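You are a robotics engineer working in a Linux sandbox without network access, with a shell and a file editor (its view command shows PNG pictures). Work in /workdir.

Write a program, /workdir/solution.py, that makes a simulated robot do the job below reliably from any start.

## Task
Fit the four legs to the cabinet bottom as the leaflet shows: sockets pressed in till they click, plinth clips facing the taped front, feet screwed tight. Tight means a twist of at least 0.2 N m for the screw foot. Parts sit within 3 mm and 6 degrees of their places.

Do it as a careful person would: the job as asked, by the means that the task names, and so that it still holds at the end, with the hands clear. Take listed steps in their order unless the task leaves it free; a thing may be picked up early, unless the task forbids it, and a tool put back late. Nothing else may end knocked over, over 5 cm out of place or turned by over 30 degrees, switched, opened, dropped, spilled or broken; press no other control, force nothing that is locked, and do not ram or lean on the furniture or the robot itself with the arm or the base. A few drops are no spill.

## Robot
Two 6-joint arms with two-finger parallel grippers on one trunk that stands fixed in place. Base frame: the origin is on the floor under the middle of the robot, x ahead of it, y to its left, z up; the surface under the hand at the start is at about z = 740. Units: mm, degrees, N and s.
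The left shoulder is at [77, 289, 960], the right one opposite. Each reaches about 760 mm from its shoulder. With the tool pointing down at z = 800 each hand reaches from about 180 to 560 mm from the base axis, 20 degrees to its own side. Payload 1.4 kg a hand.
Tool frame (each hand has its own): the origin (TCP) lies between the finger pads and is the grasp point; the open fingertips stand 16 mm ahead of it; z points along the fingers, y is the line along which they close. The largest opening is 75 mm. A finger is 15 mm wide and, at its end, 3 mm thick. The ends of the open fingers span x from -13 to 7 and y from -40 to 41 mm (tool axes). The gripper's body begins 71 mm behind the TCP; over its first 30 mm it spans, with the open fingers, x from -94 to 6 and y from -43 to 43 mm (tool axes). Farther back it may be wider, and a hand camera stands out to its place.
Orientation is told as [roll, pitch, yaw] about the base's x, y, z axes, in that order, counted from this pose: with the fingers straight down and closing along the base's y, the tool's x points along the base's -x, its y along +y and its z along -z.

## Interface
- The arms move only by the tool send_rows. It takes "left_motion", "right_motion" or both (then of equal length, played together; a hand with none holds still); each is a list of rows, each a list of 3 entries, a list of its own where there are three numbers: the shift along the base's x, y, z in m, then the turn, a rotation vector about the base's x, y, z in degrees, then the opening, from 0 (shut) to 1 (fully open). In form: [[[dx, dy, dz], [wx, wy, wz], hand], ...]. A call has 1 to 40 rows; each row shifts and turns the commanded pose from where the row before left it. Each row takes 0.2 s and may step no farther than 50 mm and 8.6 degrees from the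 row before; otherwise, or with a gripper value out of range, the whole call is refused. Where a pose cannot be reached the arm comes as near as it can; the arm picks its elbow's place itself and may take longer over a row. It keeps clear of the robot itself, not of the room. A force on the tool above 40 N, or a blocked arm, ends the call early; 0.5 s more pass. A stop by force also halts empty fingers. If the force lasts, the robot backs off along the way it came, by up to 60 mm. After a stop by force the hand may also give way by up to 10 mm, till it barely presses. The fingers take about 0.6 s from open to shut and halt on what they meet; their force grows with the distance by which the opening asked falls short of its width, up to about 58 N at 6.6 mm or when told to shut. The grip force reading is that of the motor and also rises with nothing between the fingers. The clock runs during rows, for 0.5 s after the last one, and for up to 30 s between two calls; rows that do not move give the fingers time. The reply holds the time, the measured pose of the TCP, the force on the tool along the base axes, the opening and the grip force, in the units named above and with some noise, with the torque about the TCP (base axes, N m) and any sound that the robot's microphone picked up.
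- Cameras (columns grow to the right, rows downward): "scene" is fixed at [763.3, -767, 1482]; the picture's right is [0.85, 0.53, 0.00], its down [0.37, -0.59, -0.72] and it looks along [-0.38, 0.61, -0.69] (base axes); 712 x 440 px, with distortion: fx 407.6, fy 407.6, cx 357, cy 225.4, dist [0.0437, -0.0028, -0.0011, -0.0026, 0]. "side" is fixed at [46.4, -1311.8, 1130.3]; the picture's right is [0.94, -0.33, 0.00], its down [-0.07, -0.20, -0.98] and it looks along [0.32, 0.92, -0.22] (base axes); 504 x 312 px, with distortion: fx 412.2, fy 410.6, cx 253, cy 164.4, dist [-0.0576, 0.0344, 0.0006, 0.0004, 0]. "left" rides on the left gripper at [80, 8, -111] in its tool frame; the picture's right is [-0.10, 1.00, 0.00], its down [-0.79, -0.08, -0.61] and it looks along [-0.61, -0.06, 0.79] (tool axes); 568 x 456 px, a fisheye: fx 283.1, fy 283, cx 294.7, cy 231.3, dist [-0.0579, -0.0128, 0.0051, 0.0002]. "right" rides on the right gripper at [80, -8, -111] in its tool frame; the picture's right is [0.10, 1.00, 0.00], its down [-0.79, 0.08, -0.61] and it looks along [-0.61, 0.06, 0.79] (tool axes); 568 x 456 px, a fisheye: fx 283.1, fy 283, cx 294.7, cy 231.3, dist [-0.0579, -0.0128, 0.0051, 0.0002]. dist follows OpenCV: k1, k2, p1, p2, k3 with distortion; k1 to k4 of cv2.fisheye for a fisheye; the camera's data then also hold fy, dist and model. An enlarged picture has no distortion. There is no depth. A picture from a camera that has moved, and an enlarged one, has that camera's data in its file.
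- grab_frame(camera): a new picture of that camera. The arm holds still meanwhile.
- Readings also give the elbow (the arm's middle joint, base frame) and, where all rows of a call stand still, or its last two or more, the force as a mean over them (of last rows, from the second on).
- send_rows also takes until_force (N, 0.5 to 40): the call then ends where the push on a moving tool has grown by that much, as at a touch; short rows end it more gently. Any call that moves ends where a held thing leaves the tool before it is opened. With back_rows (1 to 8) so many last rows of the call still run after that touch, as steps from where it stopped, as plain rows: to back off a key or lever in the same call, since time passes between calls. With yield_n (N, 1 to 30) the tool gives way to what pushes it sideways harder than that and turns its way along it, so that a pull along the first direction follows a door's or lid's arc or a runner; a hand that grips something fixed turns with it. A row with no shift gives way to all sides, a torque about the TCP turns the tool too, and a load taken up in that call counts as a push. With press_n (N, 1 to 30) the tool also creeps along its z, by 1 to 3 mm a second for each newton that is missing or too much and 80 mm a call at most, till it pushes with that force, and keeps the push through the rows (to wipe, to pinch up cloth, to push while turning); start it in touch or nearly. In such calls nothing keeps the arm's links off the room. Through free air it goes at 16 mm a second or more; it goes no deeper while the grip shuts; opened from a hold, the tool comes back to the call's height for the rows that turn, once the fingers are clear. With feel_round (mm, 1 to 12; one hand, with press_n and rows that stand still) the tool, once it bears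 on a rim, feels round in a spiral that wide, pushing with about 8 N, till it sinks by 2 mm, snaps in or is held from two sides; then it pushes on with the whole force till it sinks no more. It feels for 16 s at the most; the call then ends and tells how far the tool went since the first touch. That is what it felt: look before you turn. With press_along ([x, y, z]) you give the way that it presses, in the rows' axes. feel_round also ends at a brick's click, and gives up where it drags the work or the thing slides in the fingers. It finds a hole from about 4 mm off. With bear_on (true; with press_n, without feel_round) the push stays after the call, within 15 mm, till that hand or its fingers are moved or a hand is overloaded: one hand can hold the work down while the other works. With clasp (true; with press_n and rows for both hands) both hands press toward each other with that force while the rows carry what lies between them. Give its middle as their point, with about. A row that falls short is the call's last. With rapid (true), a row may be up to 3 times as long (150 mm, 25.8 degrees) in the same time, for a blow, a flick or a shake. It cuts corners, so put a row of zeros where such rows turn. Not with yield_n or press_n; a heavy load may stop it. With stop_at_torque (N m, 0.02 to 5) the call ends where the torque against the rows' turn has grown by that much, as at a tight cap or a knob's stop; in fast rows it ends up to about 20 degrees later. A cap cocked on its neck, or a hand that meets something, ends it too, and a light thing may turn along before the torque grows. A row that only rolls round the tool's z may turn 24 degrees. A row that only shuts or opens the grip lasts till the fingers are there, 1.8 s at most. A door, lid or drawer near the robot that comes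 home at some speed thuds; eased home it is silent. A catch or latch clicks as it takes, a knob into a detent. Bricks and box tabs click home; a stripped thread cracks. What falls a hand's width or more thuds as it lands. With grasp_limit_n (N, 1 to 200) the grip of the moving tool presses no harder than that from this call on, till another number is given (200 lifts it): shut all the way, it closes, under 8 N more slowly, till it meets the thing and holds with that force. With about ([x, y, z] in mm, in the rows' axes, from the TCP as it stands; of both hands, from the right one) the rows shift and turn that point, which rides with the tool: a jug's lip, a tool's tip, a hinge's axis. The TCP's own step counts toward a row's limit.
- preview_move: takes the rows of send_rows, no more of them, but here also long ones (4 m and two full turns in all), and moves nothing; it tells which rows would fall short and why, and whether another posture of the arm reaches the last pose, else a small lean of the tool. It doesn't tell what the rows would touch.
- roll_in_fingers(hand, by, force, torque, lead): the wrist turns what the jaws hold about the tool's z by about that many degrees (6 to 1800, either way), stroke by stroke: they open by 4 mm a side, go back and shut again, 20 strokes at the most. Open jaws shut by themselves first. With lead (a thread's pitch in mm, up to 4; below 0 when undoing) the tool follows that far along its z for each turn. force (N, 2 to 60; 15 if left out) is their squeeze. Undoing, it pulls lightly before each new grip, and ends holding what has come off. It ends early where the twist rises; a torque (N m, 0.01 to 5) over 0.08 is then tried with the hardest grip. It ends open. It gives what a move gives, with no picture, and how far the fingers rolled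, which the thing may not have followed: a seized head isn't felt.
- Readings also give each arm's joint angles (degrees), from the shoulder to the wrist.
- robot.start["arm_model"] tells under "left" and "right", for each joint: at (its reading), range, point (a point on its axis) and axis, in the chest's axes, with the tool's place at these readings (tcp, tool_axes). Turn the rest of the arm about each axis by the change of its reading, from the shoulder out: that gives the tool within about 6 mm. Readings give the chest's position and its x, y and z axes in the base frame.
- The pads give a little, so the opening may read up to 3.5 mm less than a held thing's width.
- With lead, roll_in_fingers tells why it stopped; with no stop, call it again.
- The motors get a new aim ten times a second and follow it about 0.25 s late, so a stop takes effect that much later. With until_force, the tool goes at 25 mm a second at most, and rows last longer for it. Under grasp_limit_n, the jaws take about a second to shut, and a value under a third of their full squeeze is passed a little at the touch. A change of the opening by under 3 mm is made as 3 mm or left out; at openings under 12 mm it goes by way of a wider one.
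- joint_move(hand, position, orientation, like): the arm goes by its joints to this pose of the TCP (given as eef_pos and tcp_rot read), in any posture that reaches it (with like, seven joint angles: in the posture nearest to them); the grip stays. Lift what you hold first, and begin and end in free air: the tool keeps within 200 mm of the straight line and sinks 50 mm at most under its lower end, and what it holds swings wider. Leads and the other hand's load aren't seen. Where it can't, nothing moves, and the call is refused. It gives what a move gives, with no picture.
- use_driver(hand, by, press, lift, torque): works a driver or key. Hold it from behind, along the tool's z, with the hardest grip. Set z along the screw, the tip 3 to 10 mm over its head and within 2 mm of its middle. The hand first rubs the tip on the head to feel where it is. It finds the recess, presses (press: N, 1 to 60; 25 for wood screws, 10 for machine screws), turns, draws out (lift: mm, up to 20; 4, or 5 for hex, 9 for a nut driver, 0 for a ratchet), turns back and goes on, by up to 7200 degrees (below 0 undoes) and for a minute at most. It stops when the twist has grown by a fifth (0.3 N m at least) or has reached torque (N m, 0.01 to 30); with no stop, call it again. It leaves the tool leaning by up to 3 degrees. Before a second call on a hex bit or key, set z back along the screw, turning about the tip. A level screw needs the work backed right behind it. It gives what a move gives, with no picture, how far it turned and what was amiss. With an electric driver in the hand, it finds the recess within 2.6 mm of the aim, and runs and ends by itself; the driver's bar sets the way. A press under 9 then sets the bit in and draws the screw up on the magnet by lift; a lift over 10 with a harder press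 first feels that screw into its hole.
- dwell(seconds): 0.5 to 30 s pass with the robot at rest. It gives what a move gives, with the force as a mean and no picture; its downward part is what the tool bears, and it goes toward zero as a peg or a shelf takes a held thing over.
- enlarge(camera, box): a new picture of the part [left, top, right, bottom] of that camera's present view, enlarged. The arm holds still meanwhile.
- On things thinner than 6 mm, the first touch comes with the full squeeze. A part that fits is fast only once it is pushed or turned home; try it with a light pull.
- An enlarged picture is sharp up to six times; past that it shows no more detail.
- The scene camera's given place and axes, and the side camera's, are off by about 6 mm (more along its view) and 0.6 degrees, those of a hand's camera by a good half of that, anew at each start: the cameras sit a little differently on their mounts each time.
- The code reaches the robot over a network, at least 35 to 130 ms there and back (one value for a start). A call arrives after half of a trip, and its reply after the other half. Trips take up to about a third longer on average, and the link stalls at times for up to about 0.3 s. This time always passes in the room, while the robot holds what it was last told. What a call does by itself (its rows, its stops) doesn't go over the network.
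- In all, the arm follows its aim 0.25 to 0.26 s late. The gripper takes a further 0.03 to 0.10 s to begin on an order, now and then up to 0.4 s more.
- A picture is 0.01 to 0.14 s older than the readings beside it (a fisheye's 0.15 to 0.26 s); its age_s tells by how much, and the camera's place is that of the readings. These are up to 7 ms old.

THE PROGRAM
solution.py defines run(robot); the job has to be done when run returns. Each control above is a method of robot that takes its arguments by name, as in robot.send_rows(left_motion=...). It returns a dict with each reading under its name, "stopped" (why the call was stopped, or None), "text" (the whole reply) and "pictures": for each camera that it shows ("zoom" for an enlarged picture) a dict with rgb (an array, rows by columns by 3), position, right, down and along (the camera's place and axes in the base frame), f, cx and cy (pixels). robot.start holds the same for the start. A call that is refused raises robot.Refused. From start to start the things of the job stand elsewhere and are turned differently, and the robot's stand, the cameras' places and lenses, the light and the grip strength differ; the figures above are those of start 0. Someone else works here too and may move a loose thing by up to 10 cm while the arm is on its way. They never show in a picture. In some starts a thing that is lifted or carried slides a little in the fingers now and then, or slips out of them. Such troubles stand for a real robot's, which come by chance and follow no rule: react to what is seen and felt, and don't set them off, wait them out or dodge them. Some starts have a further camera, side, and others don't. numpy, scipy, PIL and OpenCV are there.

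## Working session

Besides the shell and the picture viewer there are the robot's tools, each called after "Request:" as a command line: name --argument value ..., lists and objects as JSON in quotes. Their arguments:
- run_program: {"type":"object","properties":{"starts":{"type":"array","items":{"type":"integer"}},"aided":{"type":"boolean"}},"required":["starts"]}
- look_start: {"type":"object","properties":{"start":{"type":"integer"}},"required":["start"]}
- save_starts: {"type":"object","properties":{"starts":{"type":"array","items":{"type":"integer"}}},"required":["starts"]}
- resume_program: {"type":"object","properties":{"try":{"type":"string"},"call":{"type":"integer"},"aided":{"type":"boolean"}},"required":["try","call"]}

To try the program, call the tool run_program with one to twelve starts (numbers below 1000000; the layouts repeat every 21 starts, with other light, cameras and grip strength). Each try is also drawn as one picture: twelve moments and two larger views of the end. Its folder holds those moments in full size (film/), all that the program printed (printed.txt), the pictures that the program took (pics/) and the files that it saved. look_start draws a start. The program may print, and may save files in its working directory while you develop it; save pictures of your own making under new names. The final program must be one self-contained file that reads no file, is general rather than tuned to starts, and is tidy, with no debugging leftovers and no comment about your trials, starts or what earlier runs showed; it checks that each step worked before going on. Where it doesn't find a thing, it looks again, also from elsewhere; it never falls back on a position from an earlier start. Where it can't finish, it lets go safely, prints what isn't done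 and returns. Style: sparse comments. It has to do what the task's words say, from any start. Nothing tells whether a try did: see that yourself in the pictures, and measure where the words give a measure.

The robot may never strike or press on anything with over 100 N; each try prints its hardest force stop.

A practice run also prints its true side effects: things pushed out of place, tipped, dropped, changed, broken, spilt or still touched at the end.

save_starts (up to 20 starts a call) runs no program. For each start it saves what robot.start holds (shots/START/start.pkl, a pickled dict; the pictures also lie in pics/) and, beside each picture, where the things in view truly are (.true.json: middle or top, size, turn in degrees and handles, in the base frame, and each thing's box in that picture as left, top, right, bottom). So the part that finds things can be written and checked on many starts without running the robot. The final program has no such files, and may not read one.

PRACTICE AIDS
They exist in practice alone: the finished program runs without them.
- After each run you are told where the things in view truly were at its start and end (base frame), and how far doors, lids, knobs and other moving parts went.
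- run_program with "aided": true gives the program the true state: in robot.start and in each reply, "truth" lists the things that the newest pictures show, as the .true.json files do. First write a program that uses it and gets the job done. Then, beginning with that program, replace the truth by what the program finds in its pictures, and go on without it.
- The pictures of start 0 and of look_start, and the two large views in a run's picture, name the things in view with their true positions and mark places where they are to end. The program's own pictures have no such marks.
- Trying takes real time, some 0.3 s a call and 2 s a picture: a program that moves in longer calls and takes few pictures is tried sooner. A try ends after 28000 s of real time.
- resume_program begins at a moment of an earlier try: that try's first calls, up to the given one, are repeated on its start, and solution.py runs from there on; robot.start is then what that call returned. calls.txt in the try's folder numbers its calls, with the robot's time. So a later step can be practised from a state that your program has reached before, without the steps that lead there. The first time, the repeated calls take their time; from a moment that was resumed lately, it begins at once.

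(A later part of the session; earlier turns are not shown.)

```bash
cd /workdir && cat src/e_find.py
```

```text
# ---------------------------------------------------------------- finding the parts

class Kind:
    """A sort of part: its shape, how many turns about z look alike (0: all), and the ways it can rest."""

    def __init__(self, name, shape, count, fold, sure, rests):
        self.name, self.shape, self.count, self.fold, self.sure = name, shape, count, fold, sure
        self.rests = [self.resting(rot(EY * pitch * DEG) @ rot(EZ * spin * DEG)) for pitch, spin in rests]
        self.filling = shape.filling(4)
        self.hull = Shape()
        self.hull.solid(shape.corners)
        self.hull.done()

    def resting(self, R):
        corners = self.shape.corners @ R.T
        return frame((*-(R @ self.shape.centre)[:2], -corners[:, 2].min()), R)

    def yaws(self, rest, step):
        if abs(rest[2, 2]) < 0.99 or self.fold == 1:
            return np.arange(0, 360, step) * DEG
        return np.arange(0, 180, step) * DEG if self.fold == 2 else [0.0]


SOCKET = Kind('socket', socket_shape(), 4, 2, 0.78, [(0, 0), (23.3, 0), (180, 0), (104.5, 0), (112, 90)])
TUBE = Kind('tube', tube_shape(), 4, 6, 0.6, [(0, 0), (90, 0), (180, 0)])
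CLIP = Kind('clip', clip_shape(), 2, 1, 0.66, [(0, 0), (90, 90), (90, -90), (90, 0)])
FOOT = Kind('foot', foot_shape(), 4, 0, 0.7, [(0, 0), (73.8, 0), (180, 0)])
KINDS = (SOCKET, TUBE, CLIP, FOOT)


class Part(Body):
    def __init__(self, kind, pose):
        super().__init__(kind.shape, pose)
        self.kind, self.home = kind, False

    def middle(self):
        return apply(self.pose, self.shape.centre)

    def corners(self):
        return apply(self.pose, self.shape.corners)


def open_pixels(view):
    """Where the picture shows the scene, rather than the hand or the lens's rim."""
    mask = cv2.erode(np.uint8(view.rgb.max(2) > 5), np.ones((3, 3))) | 0
    rows, columns = np.indices(mask.shape)
    mask[np.hypot(columns - view.centre[0], rows - view.centre[1]) < 0.9 * view.focal[0]] = 1
    for body in view.riders:
        for piece in body.shape.pieces:
            points = np.linspace(piece[:, None], piece[None], 5).reshape(-1, 3)
            outline = cv2.convexHull(np.int32(view.pixels(apply(body.pose, points))))
            cv2.fillConvexPoly(mask, outline, 0)
            cv2.polylines(mask, [outline], True, 0, 5)
    return mask


class Carving:
    """How much each cell above a stretch of table shows in the colour of a part, in all views that have it."""

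    CELL = 5.0
    COLOURS = ('black', 'grey', 'orange')

    def __init__(self, views, low, high):
        self.origin = np.array([*low, TABLE_Z + 3])
        axes = [np.arange(a, b, self.CELL, dtype=np.float32) for a, b in zip(self.origin, (*high, TABLE_Z + 125))]
        grid = np.stack(np.meshgrid(*axes, indexing='ij'), -1)
        sums = np.zeros((*grid.shape[:3], 5), np.float32)
        for view in views:
            uv, seen = view.project(grid.reshape(len(grid), -1, 3))
            layers = np.stack([view.likeness(view.rgb, colour) for colour in self.COLOURS], -1)
            layers = np.dstack([layers, layers.max(2)]).astype(np.float32)
            weight = seen * view.colours(uv, np.float32(open_pixels(view)))
            sums += np.dstack([view.colours(uv, layers) * weight[..., None], weight]).reshape(sums.shape)
        solid = ramp(sums[..., 3] / (sums[..., 4] + 0.15), 0.55, 0.88) * ramp(sums[..., 4], 1.2, 2)
        self.cells = {colour: solid * ramp(sums[..., i] / (sums[..., 3] + 1e-3), 0.3, 0.65)
                      for i, colour in enumerate(self.COLOURS)}

    def guesses(self, kind):
        """Places where a part of this kind may lie, as (score, poses to try there)."""
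        cells = self.cells[kind.shape.colour]
        padded = np.pad(cells, ((14, 14), (14, 14), (0, 8)))
        spots = np.argwhere(cv2.blur(cells[:, :, :9].sum(2), (5, 5))[::2, ::2] > 1) * 2
        around = np.stack(np.meshgrid(*[np.arange(-12, 13) * 6.0] * 2, np.arange(3, 110, 6.0)), -1).reshape(-1, 3)
        heights = (TABLE_Z, BOARD_Z, PANEL_Z)

        def mean(points, M):
            steps = np.rint((apply(M, points) - self.origin * EZ) / self.CELL + (14, 14, 0)).astype(int).clip(0)
            index = np.ravel_multi_index(steps.T, padded.shape) + (spots @ np.array(padded.strides[:2]) // 4)[:, None]
            return padded.ravel()[index].mean(1)

        tables = []
        for rest in kind.rests:
            gap = kind.hull.distance(apply(inv(rest), around))
            inner, outer = apply(rest, kind.filling), around[(gap > 5) & (gap < 12)]
            inner, outer = inner[::len(inner) // 150 + 1], outer[::len(outer) // 150 + 1]
            tables.append(np.array([[mean(inner, M) - 0.6 * mean(outer, M) for M in (level(0, 0, z, yaw) for z in heights)]
                                    for yaw in kind.yaws(rest, 20)]))
        places, left = [], np.max([table.max((0, 1)) for table in tables], 0)
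        while len(left) and left.max() > 0.3 and len(places) < kind.count + 6:
            near, options = np.linalg.norm(spots - spots[left.argmax()], axis=1) * self.CELL, []
            for rest, table in zip(kind.rests, tables):
                table, yaws = table * (near < 16), np.array(kind.yaws(rest, 20))
                for rank in range(4):
                    i, j, k = np.unravel_index(table.argmax(), table.shape)
                    if table[i, j, k] > left.max() - 0.15:
                        pose = level(*(self.origin[:2] + spots[k] * self.CELL), heights[j], yaws[i]) @ rest
                        options.append((table[i, j, k] + 0.1 * (rest is kind.rests[0]) - 0.03 * rank, pose))
                    table[abs(wrap(yaws - yaws[i])) < 50 * DEG] = 0
            places.append((left.max(), [pose for _, pose in sorted(options, key=lambda option: -option[0])]))
            left[near < 35] = 0
        return places


def look_alikes(kind, pose):
    """Poses that a rough sighting can't tell from this one."""
    if kind is TUBE:
        ends = [np.eye(4), frame((0, 0, 96), rot(EX * np.pi))]
        return [pose @ end @ turn(EZ, spin * DEG) for end in ends for spin in (0, 20, 40)]
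    if kind is SOCKET and abs(pose[2, 2]) > 0.5:
        return [pose @ turn(EZ, spin * DEG) for spin in (0, 60, 120)]
    return [pose]


def nearest_views(views, point, count=3):
    marks = point + np.r_[circle(30, 0, 4), [(0, 0, 0), (0, 0, 25)]]

    def worth(view):
        seen, away = view.project(marks)[1] & ~view.hidden(marks, ()), view.pose[:3, 3] - point
        return seen.mean() ** 2 * (0.5 + unit(away)[2]) / norm(away)

    return sorted(views, key=worth)[-count:]


def best_fit(views, kind, poses, others, reach, enough=1.0):
    """Fits a part from each of these poses in turn, till one shows well enough; returns the best as (share, part)."""
    kept, results = [view.pose for view in views], []
    for pose in poses:
        part = Part(kind, pose)
        if reach > 4:
            fit(views, [part], {part: slack(reach, 6, 5, 25)}, others, reach, 2)
        loose = {view: slack(1, 1, 0.15, 0.15) for view in views if len(views) > 1}
        fit(views, [part], {part: slack_along(part.pose[:3, :3], (4, 4, 4), (5, 5, 12)), **loose}, others, 3, 0.6)
        results.append((*rate(views, part, others), part))
        for view, old in zip(views, kept):
            view.pose = old
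        if results[-1][0] > enough:
            break
    share, _, part = max(results, key=lambda result: result[1])
    return share, part


def overlap(a, b):
    return (b.kind.hull.distance(apply(inv(b.pose) @ a.pose, a.kind.filling)) < 0).mean() > 0.15


def find_parts(views, low, high, wanted, known, others):
    """Parts on a stretch of table beside the known ones; wanted tells how many of each kind at most."""
    carving, found = Carving(views, low, high), []
    places = sorted([(score, kind, poses) for kind in wanted if wanted[kind] > 0 for score, poses in carving.guesses(kind)],
                    key=lambda place: -place[0])

    def lacking(kind):
        return sum(part.kind is kind for part in found) < wanted[kind]

    def take(part, near):
        share, part = best_fit(near, part.kind, look_alikes(part.kind, part.pose), others + known + found, 3)
        if (lacking(part.kind) and share > 0.5 and TABLE_Z - 8 < part.corners()[:, 2].min() < PANEL_Z + 14
                and not any(overlap(part, other) for other in known + found)):
            found.append(part)

    for tries in (slice(0, 2), slice(0, 12)):
        doubtful = []
        for score, kind, poses in places:
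            middle = Part(kind, poses[0]).middle()
            if lacking(kind) and not any(norm(middle - part.middle()) < 32 for part in known + found):
                near = nearest_views(views, middle)
                share, part = best_fit(near, kind, poses[tries if score > 0.5 else slice(1)], others + known + found, 10, kind.sure)
                if share > kind.sure:
                    take(part, near)
                elif share > 0.4:
                    doubtful.append((share, part, near))
    for _, part, near in sorted(doubtful, key=lambda sighting: -sighting[0]):
        take(part, near)
    return found


class LeafletFinder:
    """Finds the lower edge of the leaflet, which stands beyond the panel, in the views that it is shown."""

    CELL = 4.0
    AHEAD, ASIDE = np.arange(100, 440, CELL), np.arange(-480, 480, CELL)

    def __init__(self, panel):
        self.facing = level(*panel.pose[:2, 3], TABLE_Z, wrap(yaw_of(panel.pose), np.pi / 2))
        self.grid = apply(self.facing, np.stack(np.broadcast_arrays(self.AHEAD, self.ASIDE[:, None], 0), -1))
        self.white = self.seen = 0

    def add(self, view):
        white = plan_view(view, 'white', self.grid)
        self.white, self.seen = self.white + np.nan_to_num(white), self.seen + np.isfinite(white)

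    def nearest_pose(self):
        return self.facing @ level(175, 0, 0)

    def pose(self):
        """The middle of the edge, with x pointing away from the leaflet's face."""
        white = np.float32(self.white / (self.seen + 0.5))
        patch = np.stack(np.meshgrid(*[np.arange(-62, 63) * self.CELL] * 2), -1)
        best = (-np.inf, None)
        for yaw in np.arange(-36, 37, 1.5) * DEG:
            x, y = np.moveaxis(patch @ rot(EZ * yaw)[:2, :2], -1, 0)
            strip = (abs(x) < 16) * np.where((x > 0) & (abs(y) < 210), 1, -1.0 * (abs(y) < 240))
            score = cv2.filter2D(white, -1, np.float32(strip), borderType=cv2.BORDER_CONSTANT) * (self.AHEAD > 165)
            row, column = np.unravel_index(score.argmax(), score.shape)
            if score[row, column] > best[0]:
                best = (score[row, column], self.facing @ level(self.AHEAD[column], self.ASIDE[row], 0, yaw))
        return best[1]
```

```bash
cd /workdir && cat src/f_plan.py
```

```text
# ---------------------------------------------------------------- grasps and plans

FINGER_POINTS = np.array([(x, y, z + 1.1) for z, edge, *faces in FINGER_SECTIONS[1:] for y in faces
                          for x in np.linspace(edge, 6, int((6 - edge) / 24) + 2)])
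BODY_POINTS = np.array([*itertools.product(np.linspace(-98, 9, 5), np.linspace(-47, 47, 5), (-60,)),
                        *itertools.product((-98, -45, 9), (-47, 0, 47), (-90,)),
                        *itertools.product((15, 40, 62), (-16, 16), (-108,)),
                        *((x, y, z) for x, z in ((70, -120), (90, -102), (106, -124), (85, -139)) for y in (-23, 0, 23)),
                        *(circle(34, -170, 6) - 44 * EX)])
HOVER = 45.0
NEVER = 1e6
STEP_COST = 10.0


def hand_points(opening):
    """Points on the outside of the hand, in tool axes."""
    finger = FINGER_POINTS + EY * opening / 2
    return np.vstack([finger, finger * (1, -1, 1), BODY_POINTS])


class Grasp:
    """The tool's pose in a part's frame; only a final grasp leaves the part free to be fitted."""

    def __init__(self, pose, width, opening, final=True, cost=0.0):
        self.pose, self.width, self.opening, self.final, self.cost = pose, width, opening, final, cost
        self.points = apply(pose, hand_points(opening))

    def moved(self, pose):
        return Grasp(pose, self.width, self.opening, self.final, self.cost)


def hold(point, heading, tilt, pad=(-3, 0, 0)):
    """The tool's pose that lays this spot of the pads beside a point of the part."""
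    return tool_pose(point, heading * DEG, tilt * DEG) @ frame(-np.array(pad, float))


def tip_depth(tilt):
    """How far the fingertips reach under the point they hold."""
    points = apply(hold((0, 0, 0), 0, tilt), FINGER_POINTS)
    return -points[abs(points[:, 0]) < 40, 2].min()


def all_grasps(kind):
    """For round parts only one line of closing is listed, as they may be taken at any spin."""
    upright, steep = np.arange(-50, 61, 5), np.r_[-140:-55:5, 60:141:5]
    grasps = []

    def add(width, opening, headings, tilts, point, final=True, cost=0.0, **options):
        for heading, tilt in itertools.product(headings, tilts):
            where = point(tilt) if callable(point) else point
            grasps.append(Grasp(hold(where, heading, tilt, **options), width, opening, final, cost))

    if kind is SOCKET:
        add(38.1, 56, range(30, 360, 60), np.r_[-50:101:5], lambda tilt: (0, 0, 7 + tip_depth(tilt)))
        add(38.1, 56, range(30, 360, 60), np.r_[37:91:3], (0, 0, 22), cost=1.0, pad=(-1, 0, 7))
        add(52, 68, (90, 270), range(-180, 180, 10), (0, 0, 3), False, 2)
        add(66, 75, (0, 180), range(-180, 180, 10), (0, 0, 3), False, 4)
    elif kind is TUBE:
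        # The hexagon has to show in the camera.
        add(32, 56, [0], upright[upright >= 10], (0, 0, 62))
        add(32, 56, [0], upright[upright < 10], (0, 0, 62), cost=2)
        add(32, 56, [0], np.r_[35:66:5], (0, 0, 60), cost=0.3, pad=(-1, 0, 5))
        add(32, 56, [0], np.r_[-55:-30:5], (0, 0, 60), cost=2, pad=(-1, 0, 5))
        add(32, 56, [0], steep, (0, 0, 46), False, 0.5, pad=(-1, 0, 5))
    elif kind is CLIP:
        add(41.4, 60, (70, 90, 110, 250, 270, 290), upright, lambda tilt: (0, 0, 4 + tip_depth(tilt)))
        add(49.8, 68, (0, 180), upright, lambda tilt: (0, -7, 4 + tip_depth(tilt)), cost=1.5)
        add(41.4, 60, (90, 270), steep, (0, 0, 10), False, 1)
        add(49.8, 68, (0, 180), steep, (0, -7, 10), False, 2)
    else:
        add(57.2, 75, [0], upright, (0, 0, 41))
        add(57.2, 75, [0], steep, (0, 0, 39), False, 0.5)
        add(37.4, 60, [0], np.r_[-180:-119:10, 120:171:10], (0, 0, 8), False, 1)

    def clear(grasp):
        inside = apply(inv(grasp.pose), kind.filling)
        fingers = min(FINGERS[side].distance(inside - EY * side * grasp.width / 2).min() for side in (-1, 1))
        return fingers > -0.5 and PALM.distance(inside).min() > 4

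    return [grasp for grasp in grasps if clear(grasp)]


GRASPS = {kind: all_grasps(kind) for kind in KINDS}
SEAT_Z = {SOCKET: 0.0, TUBE: 4.0, CLIP: 27.5, FOOT: 82.0}
ENTRY = {SOCKET: 10.0, TUBE: 23.5, CLIP: 72.5, FOOT: 18.0}      # heights over the seat at the first touch
FIRST_TWIST = 40 * DEG


def is_round(kind):
    return kind in (TUBE, FOOT)


def seats(kind, leg, panel):
    """The poses in which a part is fitted at a leg."""
    count = kind.fold or 24
    return np.array([panel.pose @ level(*leg, SEAT_Z[kind], 2 * np.pi * i / count) for i in range(count)])


class Bench:
    """What is known of the things on the table."""

    def __init__(self):
        self.panel = self.leaflet = None
        self.loose, self.fitted = [], {}

    def parts(self, *but):
        return [part for part in [*self.loose, *self.fitted.values()] if part not in but]

    def bodies(self, *but):
        return [self.panel] + self.parts(*but)

    def missing(self, kind):
        return kind.count - sum(part.kind is kind for part in self.parts())

    def on_panel(self):
        return [part for part in self.parts() if (abs(apply(inv(self.panel.pose), part.middle())[:2]) < (132, 150)).all()]

    def move_panel(self, pose):
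        """Takes what is on the panel along, and tells how far its corners go."""
        change, corners = pose @ inv(self.panel.pose), apply(self.panel.pose, PANEL.corners)
        for body in [*self.on_panel(), self.panel]:
            body.pose = change @ body.pose
        return np.linalg.norm(apply(change, corners) - corners, axis=1).max()

    def seat_of(self, part, leg):
        """Of the poses that a part may have at this leg, the one nearest to its own."""
        return min(seats(part.kind, leg, self.panel), key=lambda seat: norm(seat[:3, :3] - part.pose[:3, :3]))

    def away_from(self, pose):
        """The parts that aren't on the upright line through this pose."""
        return [part for part in self.parts() if norm(part.pose[:2, 3] - pose[:2, 3]) > 10]


class Relief:
    """A height map of what stands on the table, grown sideways by a margin."""

    CELL = 3.0
    ORIGIN = np.array([-60.0, -810.0])
    GRID = np.stack(np.meshgrid(np.arange(-60, 960, CELL), np.arange(-810, 810, CELL), indexing='ij'), -1).astype(np.float32)

    def __init__(self, bench, parts, margin=5, ground=None, floor=PANEL_Z + 1):
        x, y = np.moveaxis(self.GRID, -1, 0)
        heights = np.full(x.shape, floor, np.float32)
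        if ground is not None:
            heights[np.hypot(x - ground[0], y - ground[1]) < 80] = min(ground[2], floor)
        if bench.panel and floor < PANEL_Z + 2:
            across, along = self.local(bench.panel.pose)
            heights[(abs(across) < 132) & (abs(along) < 150)] = PANEL_Z
        if bench.leaflet is not None:
            ahead, aside = self.local(bench.leaflet)
            heights = np.where(abs(aside) < 216, np.maximum(heights, np.minimum(TABLE_Z + 1.8 * (ahead + 6), 1010)), heights)
        # The robot's beam and shoulders.
        heights[x < 175] = 880
        heights[np.hypot(x - 60, abs(y) - 300) < 70] = 1300
        for part in parts:
            points = apply(part.pose, np.r_[part.kind.filling, part.shape.points])
            np.maximum.at(heights, self.cells(points), points[:, 2])
        size = 2 * round(margin / self.CELL) + 1
        self.heights = cv2.dilate(np.float32(heights), cv2.getStructuringElement(cv2.MORPH_ELLIPSE, (size, size)))

    def local(self, pose):
        x, y = self.GRID[:, 0, 0, None] - pose[0, 3], self.GRID[0, :, 1] - pose[1, 3]
        return x * pose[0, 0] + y * pose[1, 0], x * pose[0, 1] + y * pose[1, 1]

    def cells(self, points):
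        index = np.rint((points[..., :2] - self.ORIGIN) / self.CELL).astype(int)
        return index[..., 0].clip(0, self.GRID.shape[0] - 1), index[..., 1].clip(0, self.GRID.shape[1] - 1)

    def clearance(self, points):
        """How high the lowest of each set of points is over what lies under it."""
        return (points[..., 2] - self.heights[self.cells(points)]).min(-1)


def grasp_costs(arm, poses, grasps, relief, rise=15):
    """The cost of each grasp at each pose of a part, with the hand coming straight down; NEVER where it can't be."""
    costs = np.full((len(poses), len(grasps)), NEVER, np.float32)
    holds, points = np.array([grasp.pose for grasp in grasps]), np.array([grasp.points for grasp in grasps], np.float32)
    batch = 12000 // len(grasps) + 1
    for first in range(0, len(poses), batch):
        tools = poses[first:first + batch, None] @ holds
        rows, columns = np.nonzero((tools[..., 2, 2] < -0.45) & (abs(tools[..., 2, 1]) < 0.5))
        tools = tools[rows, columns]
        room = np.minimum(arm.joints_for(tools)[1], arm.joints_for(frame(EZ * rise) @ tools)[1])
        rows, columns, tools, room = (each[room > 0] for each in (rows + first, columns, tools, room))
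        M = np.float32(poses[rows])
        gap = relief.clearance(points[columns] @ M[:, :3, :3].transpose(0, 2, 1) + M[:, None, :3, 3])
        lean, roll = np.arccos(-tools[:, 2, 2].clip(-1, 1)), abs(tools[:, 2, 1])
        cost = 40 / (room + 8) + 4 / (gap.clip(0, 12) + 0.5) + 1.5 * lean ** 2 + 3 * roll
        costs[rows, columns] = np.where(gap > 1.5, cost, NEVER)
    return costs


def spun(kind, pose, grasps):
    """Every way to take a part at this pose, each with the number of the listed grasp that it is a turned copy of."""
    if not is_round(kind):
        return list(enumerate(grasps))
    first = np.arctan2(pose[2, 1], pose[2, 0]) if abs(pose[2, 2]) < 0.95 else 0.0
    return [(i, grasp.moved(turn(EZ, first + spin) @ grasp.pose))
            for spin in np.arange(0, 360, 15) * DEG for i, grasp in enumerate(grasps)]


class Planner:
    """Finds the cheapest way to bring a part of one kind to a leg, by way of set-downs on the panel if need be."""

    def __init__(self, arms, bench, kind):
        self.arms, self.bench, self.panel, self.kind = arms, bench, bench.panel, kind
        self.grasps = GRASPS[kind]
        self.relief = self.stations = self.groups = self.extra = self.table = None
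        self.onwards = {}

    def at_seat(self, arm, leg, grasps):
        """The cost of fitting with each grasp, and the seat that it takes."""
        kind, poses = self.kind, seats(self.kind, leg, self.panel)
        relief = Relief(self.bench, self.bench.away_from(poses[0]))
        costs = grasp_costs(arm, poses, grasps, relief, ENTRY[kind] + 12)
        if kind is FOOT:
            costs = np.maximum(costs, grasp_costs(arm, poses @ turn(EZ, -FIRST_TWIST), grasps, relief, ENTRY[kind]))
        if kind is SOCKET:
            costs += 6 * (1 + (poses[:, None] @ np.array([grasp.pose for grasp in grasps]))[..., 2, 2])
        return costs.min(0) + [0 if grasp.final else NEVER for grasp in grasps], poses[costs.argmin(0)]

    def lay_out(self):
        """Lists the free places on the panel with every way to rest there, and what each grasp costs at each."""
        self.relief, stations, groups, extra = Relief(self.bench, self.bench.parts()), [], [], []
        around = Relief(self.bench, self.bench.parts(), 14)
        for place in itertools.product((-90, -45, 0, 45, 90), (-105, -52, 0, 52, 105)):
            holes = np.linalg.norm(np.array(LEGS) - place, axis=1).min()
            for rest in self.kind.rests[self.kind is SOCKET:2 if self.kind is TUBE else None]:
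                upright = abs(rest[2, 2]) > 0.99
                spins = np.arange(0, 360, 15 if upright else 180) * DEG if is_round(self.kind) else [0.0]
                for yaw in [0.0] if is_round(self.kind) and upright else np.arange(0, 360, 15) * DEG:
                    pose = self.panel.pose @ level(*place, 0, yaw) @ rest
                    points = apply(pose, self.kind.filling[::5])
                    if holes > 40 and around.heights[around.cells(points)].max() < PANEL_Z + 2:
                        groups += [len(stations)] * len(spins)
                        extra += [3 * (abs(rest[2, 2]) < 0.7)] * len(spins)
                        stations += [pose @ turn(EZ, spin) for spin in spins]
        self.stations, self.groups = np.array(stations).reshape(-1, 4, 4), np.array(groups, int)
        self.extra = STEP_COST + np.array(extra)
        own = np.array([grasp.cost for grasp in self.grasps])
        self.table = {arm: grasp_costs(arm, self.stations, self.grasps, self.relief) + own for arm in self.arms}

    def onward(self, leg):
        """What the rest of the way costs from each station, and from each grasp by way of a station."""
        if leg in self.onwards:
            return self.onwards[leg]
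        if self.table is None:
            self.lay_out()
        copies = spun(self.kind, np.eye(4), self.grasps)
        held = {arm: np.full(len(self.grasps), NEVER) for arm in self.arms}
        for arm in self.arms:
            np.minimum.at(held[arm], [i for i, _ in copies], self.at_seat(arm, leg, [grasp for _, grasp in copies])[0])
        for _ in range(4):
            costs = np.min([(self.table[arm] + held[arm]).min(1) for arm in self.arms], 0)
            best = np.full(len(costs), NEVER)
            np.minimum.at(best, self.groups, costs)
            rest = best[self.groups] + self.extra
            by_station = {arm: (self.table[arm] + rest[:, None]).min(0, initial=NEVER) for arm in self.arms}
            held = {arm: np.minimum(held[arm], by_station[arm]) for arm in self.arms}
        self.onwards[leg] = rest, by_station
        return rest, by_station

    def ways(self, part, leg, obstacles):
        """(cost, arm, grasp) for each way to pick the part up for this leg."""
        copies = spun(self.kind, part.pose, self.grasps)
        relief = Relief(self.bench, obstacles, ground=(*part.middle()[:2], part.corners()[:, 2].min()))
        options = []
        for arm in self.arms:
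            costs = grasp_costs(arm, part.pose[None], [grasp for _, grasp in copies], relief)[0]
            usable = [(cost + grasp.cost, i, grasp) for cost, (i, grasp) in zip(costs, copies) if cost < NEVER]
            if usable:
                direct = self.at_seat(arm, leg, [grasp for *_, grasp in usable])[0]
                options += [(arm, *each, fitting) for each, fitting in zip(usable, direct)]
        if options and min(cost + fitting for _, cost, _, _, fitting in options) > 1.2 * STEP_COST:
            by_station = self.onward(leg)[1]
            options = [(arm, cost, i, grasp, min(fitting, by_station[arm][i])) for arm, cost, i, grasp, fitting in options]
        return [(cost + rest, arm, grasp) for arm, cost, _, grasp, rest in options if cost + rest < NEVER]

    def destination(self, arm, grasp, leg):
        """Where to put a held part: (its pose there, whether that is the seat), or None."""
        (direct,), (seat,) = self.at_seat(arm, leg, [grasp])
        if direct < STEP_COST:
            return seat, True
        rest = self.onward(leg)[0]
        spin = np.arctan2(-grasp.pose[0, 1], grasp.pose[1, 1]) if is_round(self.kind) else 0.0
        poses = self.stations @ turn(EZ, -spin)
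        costs = grasp_costs(arm, poses, [grasp], self.relief)[:, 0] + rest
        if min(direct, costs.min(initial=NEVER)) >= NEVER:
            return None
        return (seat, True) if direct <= costs.min(initial=NEVER) else (poses[costs.argmin()], False)

    def stroke(self, seat, preferred):
        """How to turn a foot far in one go: (arm, grasp, first yaw, last yaw), the yaws counted from the seat's."""
        step = 5 * DEG
        poses = np.array([raised(seat, -4) @ turn(EZ, step * i) for i in range(72)])
        grasps = [grasp for grasp in self.grasps if grasp.final]
        relief, options = Relief(self.bench, self.bench.away_from(seat), 9), []
        for arm in self.arms:
            free, runs = grasp_costs(arm, poses, grasps, relief, 30) < NEVER, np.zeros(len(grasps))
            for i in range(144):
                runs = (runs + 1) * free[i % 72]
                merits = np.minimum(runs, 40) + 4 * (arm is preferred) - [8 * (1 + grasp.pose[2, 2]) for grasp in grasps]
                j = np.where(runs > 4, merits, -NEVER).argmax()
                if runs[j] > 4:
                    options.append((merits[j], arm, grasps[j], step * i, step * (i - runs[j] + 2)))
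        if not options:
            raise Trouble('no room to turn the foot')
        return max(options, key=lambda option: option[0])[1:]
```

```bash
cd /workdir && sed -n 1,270p src/g_job.py
```

```text
# ---------------------------------------------------------------- getting about and looking

# x, y toward the arm's own side, z, heading and tilt of the tool, for a panel at x = 480, y = 0
SIDE_VIEWS = [(430, 190, 930, 55, 15), (330, 320, 940, 0, 0), (420, 470, 930, -50, 15), (470, 400, 920, -15, 15),
              (480, 240, 920, 15, 15)]
MIDDLE_VIEWS = [(420, 190, 950, -55, 15), (320, 60, 950, -20, 0), (480, 90, 945, -30, 15)]
TALLEST = BOARD_Z + 100


class Scout:
    """Moves the arms through free air, and keeps what is known of the bench up to date."""

    def __init__(self, robot):
        self.link = Link(robot)
        self.arms = [Arm(self.link, name) for name in HANDS]
        self.bench = Bench()
        self.parked = set()
        self.leaflet_finder = None
        self.random = np.random.default_rng(0)

    def headroom(self, arm):
        """A function that tells how high the hand and its load are over everything, for a pose of the tool."""
        points = hand_points(max(arm.opening, arm.width()))
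        if arm.load:
            points = np.r_[points, apply(arm.held(), arm.load.shape.corners[::3])]
        relief = Relief(self.bench, self.bench.parts(), 15, floor=PANEL_Z + 10 if arm.load else TALLEST)
        return lambda M: relief.clearance(apply(M, points))

    def travel(self, arm, M, wait=2):
        """Goes straight up, across and straight down to M, with the other arm out of the way."""
        for other in self.arms:
            if other is not arm:
                self.park(other)
        self.parked.discard(arm)
        self.route(arm, M).send(wait)

    def park(self, arm):
        if arm not in self.parked:
            self.route(arm, tool_pose((290, arm.side * 420, 980), arm.side * 23 * DEG, 6 * DEG)).send()
            self.parked.add(arm)

    def route(self, arm, M):
        step = offset(arm.pose_at(arm.aim), M)
        if norm(step[:2]) < 8 and norm(step[3:]) < 8 * DEG:
            return arm.glide(M, 20)
        headroom = self.headroom(arm)

        def climb(q):
            start, path = arm.pose_at(q), [q]
            while headroom(arm.pose_at(path[-1])) < 14 and len(path) < 12:
                path.append(arm.joints_for(raised(start, 16 * len(path)))[0])
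            return path

        up, down = climb(arm.aim), climb(arm.joints_for(M)[0])
        share = 0.5 - 0.5 * np.cos(np.linspace(0, np.pi, 25))[:, None]
        arch = 2 * np.sqrt(share * (1 - share)) * np.eye(6)[1]
        paths = [up[-1] + share * (down[-1] - up[-1]) - arch * lift * DEG for lift in (0, 3, 6, 10, 16, 24)]
        across = max(paths, key=lambda path: min(12, *(headroom(arm.pose_at(q)) for q in path)))
        for path in (up, across, down[::-1]):
            if len(path) > 1:
                arm.sweep(path[1:])
        return arm

    def view_from(self, arm, M):
        """A whole picture from M, or from as near to it as is safe."""
        headroom = self.headroom(arm)
        for _ in range(30):
            if arm.joints_for(M)[1] > 5 and headroom(M) > 14:
                break
            M = frame(10 * unit((arm.chain.base - M[:3, 3]) * (1, 1, 0)) + 3 * EZ) @ M
        self.travel(arm, M, 3)
        return arm.look()

    def overview(self, arm, scatter=0):
        p = np.array([440, arm.side * 90, 990]) + self.random.uniform(-scatter, scatter, 3) * (1, 1, 0.3)
        return self.view_from(arm, tool_pose(p, -arm.side * 30 * DEG, 15 * DEG))

    def calibrate(self, arm, scatter):
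        """Learns the arm's errors by looking at the panel from many postures."""
        bench = self.bench
        arm.errors, arm.sights, arm.gain = 0 * arm.errors, [], np.ones(3)
        view = self.overview(arm, scatter)
        view.balance(white_gain(view.raw[view.raw[..., 2] >= np.percentile(view.raw[..., 2], 92)]))
        pose = find_panel(view)
        if bench.panel is None:
            bench.panel = Body(PANEL, pose)
            self.leaflet_finder = LeafletFinder(bench.panel)
            bench.leaflet = self.leaflet_finder.nearest_pose()
        arm.find_fingers([view])
        view.pose = bench.panel.pose @ inv(pose) @ view.pose
        share, information = sight_panel(view, bench.panel, rough=True)
        if share < 0.7:
            raise Trouble('the panel does not show')
        top = apply(bench.panel.pose, np.stack(np.broadcast_arrays(np.arange(-80, 81, 20), np.c_[-100:101:20], 0), -1))
        uv, seen = view.project(top)
        seen[seen] = ~view.hidden(top[seen], ())
        arm.gain = white_gain(view.colours(uv, view.raw)[seen])
        arm.calibrate(view, information)
        first, headroom = [view], self.headroom(arm)
        for q in panel_poses(arm, bench.panel, 11, lambda M: headroom(M) > 10):
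            self.travel(arm, arm.pose_at(q), 3)
            view = arm.look()
            if len(first) < 4:
                first.append(view)
                if len(first) == 4:
                    arm.find_fingers(first)
            share, information = sight_panel(view, bench.panel)
            if share > 0.78:
                arm.calibrate(view, information)
                self.leaflet_finder.add(view)
        if len(arm.sights) < 8 or arm.misfit() > 1.5:
            raise Trouble('the views of the panel disagree')

    def prepare(self):
        for attempt in range(4):
            self.bench = Bench()
            try:
                for arm in self.arms:
                    self.calibrate(arm, 25 * attempt)
                    self.survey(arm.side)
                self.bench.leaflet = self.leaflet_finder.pose()
                if not self.follow_panel(self.arms[0]):
                    return
                print('The panel was moved during the calibration.')
            except Trouble as trouble:
                print(f'Calibration: {trouble}.')
        raise Trouble('the arms could not be calibrated')

    def follow_panel(self, arm):
        """Looks where the panel is, and moves what is on it along; tells whether it has gone far."""
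        bench = self.bench
        for attempt in range(4):
            view = self.overview(arm, 25 * attempt)
            for rough in (False, True):
                seen = Body(PANEL, find_panel(view) if rough else bench.panel.pose)
                fit([view], [seen], {seen: slack(12, 1, 0.2, 5)}, (), 25 if rough else 12, 2.5)
                pose = level(*seen.pose[:2, 3], PANEL_Z, yaw_of(seen.pose))
                on_it = [Body(part.shape, pose @ inv(bench.panel.pose) @ part.pose) for part in bench.on_panel()]
                fit([view], [seen], {seen: slack(5, 1, 0.2, 2)}, on_it, 4)
                if rate([view], seen, on_it)[0] > 0.65:
                    return bench.move_panel(level(*seen.pose[:2, 3], PANEL_Z, yaw_of(seen.pose))) > 5
        raise Trouble('the panel does not show')

    def survey(self, side, scatter=0):
        """Looks for loose parts on the left (1), in the middle (0) or on the right (-1)."""
        bench, views = self.bench, []
        x0, y0 = bench.panel.pose[:2, 3]
        for arm in self.arms:
            for x, y, z, heading, tilt in SIDE_VIEWS if side == arm.side else () if side else MIDDLE_VIEWS:
                dx, dy, turned = self.random.uniform(-scatter, scatter, 3)
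                arm.opening = FULL_OPENING
                place = (x + 0.7 * (x0 - 480) + dx, y0 + arm.side * y + dy, z)
                views.append(self.view_from(arm, tool_pose(place, (arm.side * heading + turned / 3) * DEG, tilt * DEG)))
                self.leaflet_finder.add(views[-1])
        near, far = sorted((y0 + side * 120, side * 640) if side else (y0 - 240, y0 + 240))
        for part in [part for part in bench.loose if near + 40 < part.middle()[1] < far - 40]:
            share = best_fit(nearest_views(views, part.middle()), part.kind, [part.pose], bench.bodies(part), 4)[0]
            if share < 0.45:
                bench.loose.remove(part)
        wanted = {kind: bench.missing(kind) for kind in KINDS}
        bench.loose += find_parts(views, (180, near), (800, far), wanted, bench.parts(), [bench.panel])

    def search(self, kind, place):
        """Surveys the table, from this place outward, till no part of the kind is missing."""
        sides = sorted((0, 1, -1), key=lambda side: abs(place[1] - self.bench.panel.pose[1, 3] - 380 * side))
        for scatter, side in itertools.product((15, 50, 80), sides):
            self.survey(side, scatter)
            if not self.bench.missing(kind):
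                return

    def sight_loose(self, arm, part):
        """Corrects a loose part's pose from close by."""
        view, others = arm.look(part.corners(), 25), self.bench.bodies(part)
        trials = []
        for pose in look_alikes(part.kind, part.pose)[:3]:
            trial = Part(part.kind, pose)
            fit([view], [trial], {trial: slack(6, 2, 3, 10)}, others, 8)
            trials.append((*rate([view], trial, others), trial.pose))
        share, _, part.pose = max(trials, key=lambda trial: trial[1])
        if share < 0.45:
            self.bench.loose.remove(part)
            raise Lost('it is not where it was', part.middle())

    @staticmethod
    def sight_load(arm, view):
        """Corrects the load's pose in the hand; tells whether it has slid."""
        load, tool, before = arm.load, inv(arm.camera), arm.held()
        down, spin = -view.pose[2, :3], turn(EZ, 20 * DEG)
        poses = [load.pose, frame(7 * down) @ load.pose]
        poses += [tool @ turn(EY, angle * DEG) @ before for angle in (-12, 12)]
        if load.kind is TUBE:
            poses += [load.pose @ spin, load.pose @ inv(spin)]
        lever, trials = load.pose[:3, 3] - tool[:3, 3], []
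        modes = [np.r_[axis * spread, 0, 0, 0] for axis, spread in zip(tool[:3, :3].T, (2, 0.7, 2))]
        modes += [np.r_[np.cross(axis, lever), axis] * spread * DEG for axis, spread in zip(tool[:3, :3].T, (1, 4, 1))]
        modes.append(np.r_[0, 0, 0, load.pose[:3, 2]] * (0 if load.kind is SOCKET else 4 * DEG))
        for i, load.pose in enumerate(poses):
            fit([view], [load], {load: np.linalg.inv(np.transpose(modes) @ modes)}, reach=4)
            trials.append((rate([view], load)[1] * (1 if i else 1.06), load.pose))
        load.pose = max(trials, key=lambda trial: trial[0])[1]
        return norm(offset(before, arm.held())[:3]) > 5 or norm(before[:3, 2] - arm.held()[:3, 2]) > 5 * DEG

    def sight_seat(self, arm, leg, seat):
        """Looks at the load and at what takes it; returns the seat as this arm finds it, or None."""
        bench, kind = self.bench, arm.load.kind
        if kind is SOCKET:
            known, prior, view = bench.panel, slack(3, 1, 0.2, 0.7), arm.look()
        else:
            known = bench.fitted[SOCKET if kind is TUBE else TUBE, leg]
            prior = slack(3, 1, 0.3 if kind is TUBE else 1.0, 1.5)
            view = arm.look(np.r_[known.corners(), apply(arm.pose() @ arm.held(), arm.load.shape.corners)])
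        if self.sight_load(arm, view):
            raise Trouble('it has slid in the fingers')
        seen, others = Body(known.shape, known.pose), bench.parts(known)
        fit([view], [seen], {seen: prior}, others, 6)
        change = seen.pose @ inv(known.pose)
        entry = seat[:3, 3] + EZ * ENTRY[kind]
        shift = apply(change, entry) - entry
        if rate([view], seen, others)[0] > 0.35 and norm(shift) < 7:
            return nudge(seat, np.r_[shift, 0, 0, yaw_of(change) if kind in (SOCKET, TUBE) else 0])
        return None


# ---------------------------------------------------------------- the job

LOOK_HEIGHT = 20.0
# Heights over the seat: the one to go for, and the one that shows that the part has gone in so far.
STAGES = {SOCKET: [(3, 7.2)], TUBE: [(11, 18)], CLIP: [(60, 67), (42, 49)], FOOT: [(10, 17)]}
PITCH = 4.0
FREE_TWIST, TIGHT_TWIST = 0.2, 0.5


class Job(Scout):
    def __init__(self, robot):
        super().__init__(robot)
        self.origin = None
        self.failed = []
        self.stalls = 0

    def legs(self, kind):
        """The legs that take this kind, the far ones first."""
        return sorted(LEGS[:2] if kind is CLIP else LEGS, key=lambda leg: -apply(self.bench.panel.pose, (*leg, 0))[0])

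    def work(self):
        self.prepare()
        for kind in KINDS:
            for leg in self.legs(kind):
                self.install(kind, leg)

    def install(self, kind, leg):
        bench, troubles = self.bench, 0
        lost = (400, 400 if kind in (SOCKET, CLIP) else -400) if bench.missing(kind) else None
        self.failed, self.stalls = [], 0
        for _ in range(60):
            part = bench.fitted.get((kind, leg))
            try:
                if self.arm.load:
                    self.deliver(leg)
                elif lost is not None:
                    self.search(kind, lost)
                    lost = None
                elif part is None:
                    self.fetch(kind, leg)
                elif kind is FOOT and not part.home:
                    self.tighten(part, leg)
                elif self.inspect(part, leg):
                    return
                elif kind is not FOOT:
```

```bash
cd /workdir && sed -n 270,540p src/g_job.py; cat src/devlog.py
```

```text
                elif kind is not FOOT:
                    self.take(part, self.arm.grasp)
                    self.push_home(leg, bench.seat_of(part, leg))
            except (Trouble, ValueError) as trouble:
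                print(f'{kind.name} at {leg}: {trouble}.')
                lost, troubles = getattr(trouble, 'place', lost), troubles + 1
                if not self.arm.load and self.arm.opening < 1:
                    self.release()
                if troubles > 25:
                    break
        raise Trouble(f'the {kind.name} at {leg} could not be fitted')

    def choose(self, parts, leg):
        """The best (part, arm, grasp); grasps like failed ones are shunned, and loose neighbours ignored if need be."""
        planner, here = Planner(self.arms, self.bench, parts[0].kind), self.arm.pose()

        def extra(arm, tool):
            alike = sum(norm(M[:3, 3] - tool[:3, 3]) < 25 and norm(M[:3, :3] - tool[:3, :3]) < 0.4 for M in self.failed)
            return 4 * alike + (min(0.5, norm(here[:3, :3] - tool[:3, :3])) if arm is self.arm else 1)

        for crowded in (False, True):
            ways = [(cost + extra(arm, part.pose @ grasp.pose), part, arm, grasp) for part in parts for cost, arm, grasp
                    in planner.ways(part, leg, self.bench.fitted.values() if crowded else self.bench.parts(part))]
            if ways:
                return min(ways, key=lambda way: way[0])[1:]
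        raise Lost('none can be reached', parts[0].middle())

    def hover(self, part, grasp):
        """The tool's pose over a grasp, with the fingertips clear of the part."""
        tips = apply(part.pose, grasp.points[:len(FINGER_POINTS)])[:, 2].min()
        return self.arm.within_reach(raised(part.pose @ grasp.pose, max(HOVER, part.corners()[:, 2].max() + 14 - tips)))

    def fetch(self, kind, leg):
        parts = [part for part in self.bench.loose if part.kind is kind]
        if not parts:
            raise Trouble('none is left')
        part, arm, grasp = self.choose(parts, leg)
        for _ in range(4):
            self.arm, arm.opening = arm, grasp.opening
            self.travel(arm, self.hover(part, grasp))
            self.sight_loose(arm, part)
            part, arm, grasp = self.choose([part], leg)
            step = offset(self.arm.pose(), part.pose @ grasp.pose)
            if arm is self.arm and norm(step[:2]) < 30 and norm(step[3:]) < 20 * DEG:
                break
        self.arm = arm
        self.take(part, grasp)
        self.bench.loose.remove(part)
        self.origin = arm.pose(), part.corners()[:, 2].min()
        arm.glide(raised(part.pose @ grasp.pose, 30), 10).send()

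    def reach_for(self, part, grasp):
        """Brings the open fingers down beside the part."""
        arm, M, above = self.arm, part.pose @ grasp.pose, self.hover(part, grasp)
        arm.grasp, arm.opening = grasp, grasp.opening
        if norm(offset(arm.pose(), above) * (1, 1, 0, 100, 100, 100)) > 6:
            self.travel(arm, above, 1)
        arm.glide(raised(M, 12)).send()
        arm.settle(raised(M, 12), within=1.0, tries=3)
        arm.glide(M, 5).send(free=False)
        return norm(offset(arm.pose(), M)[:3]) < 6

    def squeeze(self):
        arm = self.arm
        arm.grip(0).send(0, False)
        return -4.5 < arm.width() - arm.grasp.width < 1.5

    def take(self, part, grasp):
        arm = self.arm
        if not (self.reach_for(part, grasp) and self.squeeze()):
            self.failed.append(part.pose @ grasp.pose)
            self.release()
            raise Trouble('the grasp missed')
        held = inv(grasp.pose)
        held[::2, 3] = (inv(arm.pose()) @ part.pose)[::2, 3]
        arm.load = Part(part.kind, inv(arm.camera) @ held)

    def release(self):
        arm = self.arm
        arm.load = None
        arm.relax().queue([], 1).grip(arm.grasp.opening).glide(raised(arm.pose(), HOVER + 5)).send(2, False)

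    def deliver(self, leg):
        arm, kind = self.arm, self.arm.load.kind
        goal = Planner(self.arms, self.bench, kind).destination(arm, arm.grasp.moved(inv(arm.held())), leg)
        if goal is None or self.stalls > 6:
            self.put_back()
            raise Trouble('it has to be taken anew')
        pose, final = goal
        self.travel(arm, arm.carrying(raised(pose, LOOK_HEIGHT + (ENTRY[kind] if final else 5))))
        if final:
            self.insert(leg, pose)
        elif self.sight_load(arm, arm.look(apply(arm.pose() @ arm.held(), arm.load.shape.corners))):
            raise Trouble('it has slid in the fingers')
        else:
            self.set_down(pose)

    def set_down(self, pose):
        arm, kind = self.arm, self.arm.load.kind
        arm.glide(arm.carrying(raised(pose, 7))).send()
        arm.settle(arm.carrying(raised(pose, 6)), within=2, tries=2)
        arm.glide(arm.carrying(raised(pose, -3)), 3).send(free=False)
        self.bench.loose.append(Part(kind, pose))
        self.release()

    def put_back(self):
        """Sets the load down where it was taken."""
        arm, (tool, ground) = self.arm, self.origin
        pose = tool @ arm.held()
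        pose = raised(pose, ground - apply(pose, arm.load.shape.corners)[:, 2].min())
        self.failed.append(tool)
        self.stalls = 0
        self.travel(arm, arm.carrying(raised(pose, 30)))
        self.set_down(pose)

    def height(self, seat):
        return (self.arm.pose() @ self.arm.held())[2, 3] - seat[2, 3]

    def insert(self, leg, seat):
        arm, kind = self.arm, self.arm.load.kind
        found = self.sight_seat(arm, leg, seat)
        if found is None and not self.stalls % 2:
            self.stalls += 1
            self.follow_panel(arm)
            raise Trouble('the seat does not show where it was')
        tip, turns = arm.held()[:3, 3], self.stalls
        aside = 1.2 * np.sqrt(max(0, turns - 1)) * np.array([np.cos(2.4 * turns), np.sin(2.4 * turns)])
        spin = (0, 0, 12, -12, 24, -24, 0)[turns] * DEG if kind is TUBE else 0
        seat = nudge(seat if found is None else found, np.r_[aside, 0, 0, 0, spin])
        above = arm.carrying(raised(seat, ENTRY[kind] + 4))
        arm.glide(above, 6).send()
        arm.settle(above, tip)
        if not all(self.sink(seat, goal, limit) for goal, limit in STAGES[kind]):
            self.stalls += 1
            arm.relax().glide(arm.carrying(raised(seat, ENTRY[kind] + LOOK_HEIGHT)), 8).send(2)
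            raise Trouble('it does not go in')
        self.push_home(leg, seat)

    def sink(self, seat, goal, limit):
        """Lowers the load toward one height; if it stays over the other, pushes, and then stirs it about."""
        arm = self.arm
        tip, push = arm.held()[:3, 3], 9 if arm.load.kind is SOCKET else 5
        arm.glide(arm.carrying(raised(seat, goal)), 3).send(free=False)
        if self.height(seat) > limit:
            arm.bear((0, 0, -push), tip).send(free=False)
        if self.height(seat) > limit:
            for i in range(30):
                size, angle = 2 + i / 9, i * 36 * DEG
                arm.bear((size * np.cos(angle), size * np.sin(angle), -5), tip, 0.55 * np.sin(angle * 2 / 3), 1)
            arm.bear((0, 0, -push), tip).send(free=False)
        return self.height(seat) <= limit

    def push_home(self, leg, seat):
        """Takes a part that has entered to its seat, and lets go."""
        arm, kind = self.arm, self.arm.load.kind
        tip = arm.held()[:3, 3]
        part = self.bench.fitted[kind, leg] = Part(kind, self.bench.seat_of(Part(kind, seat), leg))
        if kind is SOCKET:
            self.link.heard = ''
            for push in (15, 20, 24, 28, 32):
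                if arm.bear((0, 0, -push), tip).send(free=False) or self.link.heard:
                    break
            part.home = 'snap' in self.link.heard or 'click' in self.link.heard
            if not part.home:
                arm.relax().bear((0, 0, -3), tip).send(2, False)
                part.home = self.height(seat) < 1
        elif kind is FOOT:
            start = arm.pose() @ arm.held()
            part.pose = raised(part.pose, self.height(seat))
            self.wind([arm.carrying(start @ turn(EZ, -FIRST_TWIST * i / 7)) for i in range(1, 8)], tip, 4).send(free=False)
        else:
            arm.glide(arm.carrying(raised(seat, -2)), 6).send(free=False, until_force=14)
            arm.bear((0, 0, -8 if kind is TUBE else -4), tip).send(free=False)
            part.home = self.height(seat) < 2.5
        self.release()

    def wind(self, poses, point, push):
        arm = self.arm
        path = [arm.chain.solve(arm.reading_for(M))[0] for M in poses]
        return arm.follow(path, (0, 0, -push), point)

    def sight_fitted(self, part, leg):
        """Corrects the pose of a part on its leg; one that isn't there counts as lost."""
        arm, bench = self.arm, self.bench
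        for attempt in range(2):
            self.travel(arm, self.hover(part, arm.grasp) if attempt else arm.pose()) if attempt else None
            seen, others = Part(part.kind, part.pose), bench.bodies(part)
            view = arm.look(part.corners(), 20)
            fit([view], [seen], {seen: slack(2, 4, 1.5, 4)}, others, 7)
            if rate([view], seen, others)[0] > 0.4 and norm(seen.pose[:2, 3] - part.pose[:2, 3]) < 6:
                return seen.pose
            if not attempt:
                self.follow_panel(arm)
        del bench.fitted[part.kind, leg]
        raise Lost('it is not on its leg', part.middle())

    def inspect(self, part, leg):
        part.pose = self.sight_fitted(part, leg)
        seat = self.bench.seat_of(part, leg)
        miss = offset(seat, part.pose)
        part.home &= miss[2] < 3.5 and norm(miss[3:5]) < 4 * DEG and (part.kind is not CLIP or abs(miss[5]) < 3.5 * DEG)
        if part.home:
            part.pose = seat
        return part.home

    def tighten(self, part, leg):
        """Screws a foot down stroke by stroke, slowly near the end, till it is tight."""
        seat = self.bench.seat_of(part, leg)
        self.arm, grasp, first, last = Planner(self.arms, self.bench, FOOT).stroke(seat, self.arm)
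        arm, tip = self.arm, inv(grasp.pose)[:3, 3]
        arm.grasp, arm.opening = grasp, grasp.opening
        part.pose = frame(part.pose[:3, 3], seat[:3, :3]) @ turn(EZ, first)
        self.travel(arm, self.hover(part, grasp))
        place = self.sight_fitted(part, leg)[:3, 3]
        axis, left = frame((*place[:2], seat[2, 3]), seat[:3, :3]), 2 * np.pi * (place[2] - seat[2, 3]) / PITCH

        def at(yaw, to_go):
            return raised(axis, PITCH * max(0, to_go) / (2 * np.pi)) @ turn(EZ, yaw) @ grasp.pose

        part.pose = at(first, left) @ inv(grasp.pose)
        if not self.reach_for(part, grasp):
            self.release()
            raise Trouble('the grasp missed')
        yaw, creeping = first, 0
        while left > -2.5 * np.pi:
            if arm.opening and not self.squeeze():
                raise Trouble('the grasp missed')
            if creeping:
                steps, options = [2.9 * DEG], {}
            else:
                span = yaw - last if left < 210 * DEG else min(yaw - last, left - 190 * DEG)
                pace = (3 if left < 210 * DEG else 8) * DEG
                steps = np.r_[pace / 2:span:pace, span]
                options = {'stop_at_torque': 0.15 if left < 210 * DEG else 0.3}
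            stopped = self.wind([at(yaw - step, left - step) for step in steps], tip, 3).send(free=False, **options)
            gone = -wrap(yaw_of(inv(axis) @ arm.pose() @ inv(grasp.pose)) - yaw + steps[-1] / 2) + steps[-1] / 2
            yaw, left = yaw - gone, left - gone
            if creeping and gone < 0.4 * DEG and arm.twist() > TIGHT_TWIST:
                part.home = True
                break
            creeping = 3 if stopped or arm.twist() > FREE_TWIST + 0.1 else max(0, creeping - (arm.twist() < FREE_TWIST))
            if yaw < last + 2 * DEG:
                back = np.linspace(yaw, first, int((first - yaw) / (8.2 * DEG)) + 2)[1:]
                arm.relax().grip(grasp.width + 12)
                self.wind([at(angle, left) for angle in back], tip, 0).queue([], 2)
                yaw = first
        part.pose = at(yaw, left) @ inv(grasp.pose)
        self.release()

    def finish(self):
        """Lets go of everything, parks the arms and tells what is not done."""
        for step in (self.put_back, *(lambda arm=arm: self.park(arm) for arm in self.arms))[not self.arm.load:]:
            try:
                step()
            except Trouble as trouble:
                print(f'While clearing away: {trouble}.')
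        done = [key for key, part in self.bench.fitted.items() if part.home]
        undone = [f'{kind.name} at {leg}' for kind in KINDS for leg in LEGS[:kind.count] if (kind, leg) not in done]
        print('Not done: ' + ', '.join(undone) if undone else 'All four legs are fitted.')


def run(robot):
    job = Job(robot)
    try:
        job.work()
    except Trouble as trouble:
        print(f'Giving up: {trouble}.')
    job.finish()
import pickle, time
LOG = []
_call = Link.call
def _logged(self, name, **kw):
    t = time.time(); r = _call(self, name, **kw)
    LOG.append((name, kw, {k: v for k, v in r.items() if k != 'pictures'}, time.time() - t)); return r
Link.call = _logged
np.set_printoptions(precision=2, suppress=True, linewidth=200)
_f = open('dev.txt', 'w')
def say(*a): print(*a, file=_f, flush=True)
def save(**kw): pickle.dump(dict(log=LOG, **kw), open('log.pkl', 'wb'))
def thin(v):
    return dict(raw=v.raw, pose=v.pose, focal=v.focal, centre=v.centre, model=v.model, dist=v.dist, reading=v.reading, play=v.play)
def devboot(robot, s):
    D = pickle.load(open('/workdir/runs/006_start%d/cal.pkl' % s, 'rb'))
    class F: start = D['start']
    link = Link(F); arms = {h: Arm(link, h) for h in HANDS}; link.robot = robot; link.reply = robot.start
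    for h, a in arms.items():
        for k, v in D['arms'][h].items(): setattr(a, k, v)
        a.q = a.command = a.chain.solve(a.reading())[0]; a.opening = a.width()
    return link, arms, Body(PANEL, D['panel'])
def show(d): return np.round(np.r_[d[:3], d[3:] / DEG], 2)
def extra(r): return ' | '.join(l for l in r['text'].split('\n') if not l.startswith(('left_', 'right_', 'chest', 't:', 'truth', 'left joints', 'right joints')))

def overlay(view,bodies,others=(),scale=1,gamma=0.7):
    im=(255*(view.raw[:,:,::-1]/255.)**gamma).astype(np.uint8)
    im=cv2.resize(im,None,fx=scale,fy=scale,interpolation=cv2.INTER_CUBIC)
    for b in bodies:
        e=Edges(view,b,[o for o in list(bodies)+list(others) if o not in view.riders],1)
        for u,o in zip(e.uv,e.outer) if e.count else ():
            x,y=np.rint((u+.5)*scale-.5).astype(int); im[max(y,0):y+2,max(x,0):x+2]=(0,255,0) if o else (255,0,255)
    return im
SNAP=[0]
def snap(tag,view,bodies,others=()):
    SNAP[0]+=1; cv2.imwrite('s%03d_%s.jpg'%(SNAP[0],tag),overlay(view,bodies,others,1 if view.model!='fisheye' else 1.5))
```

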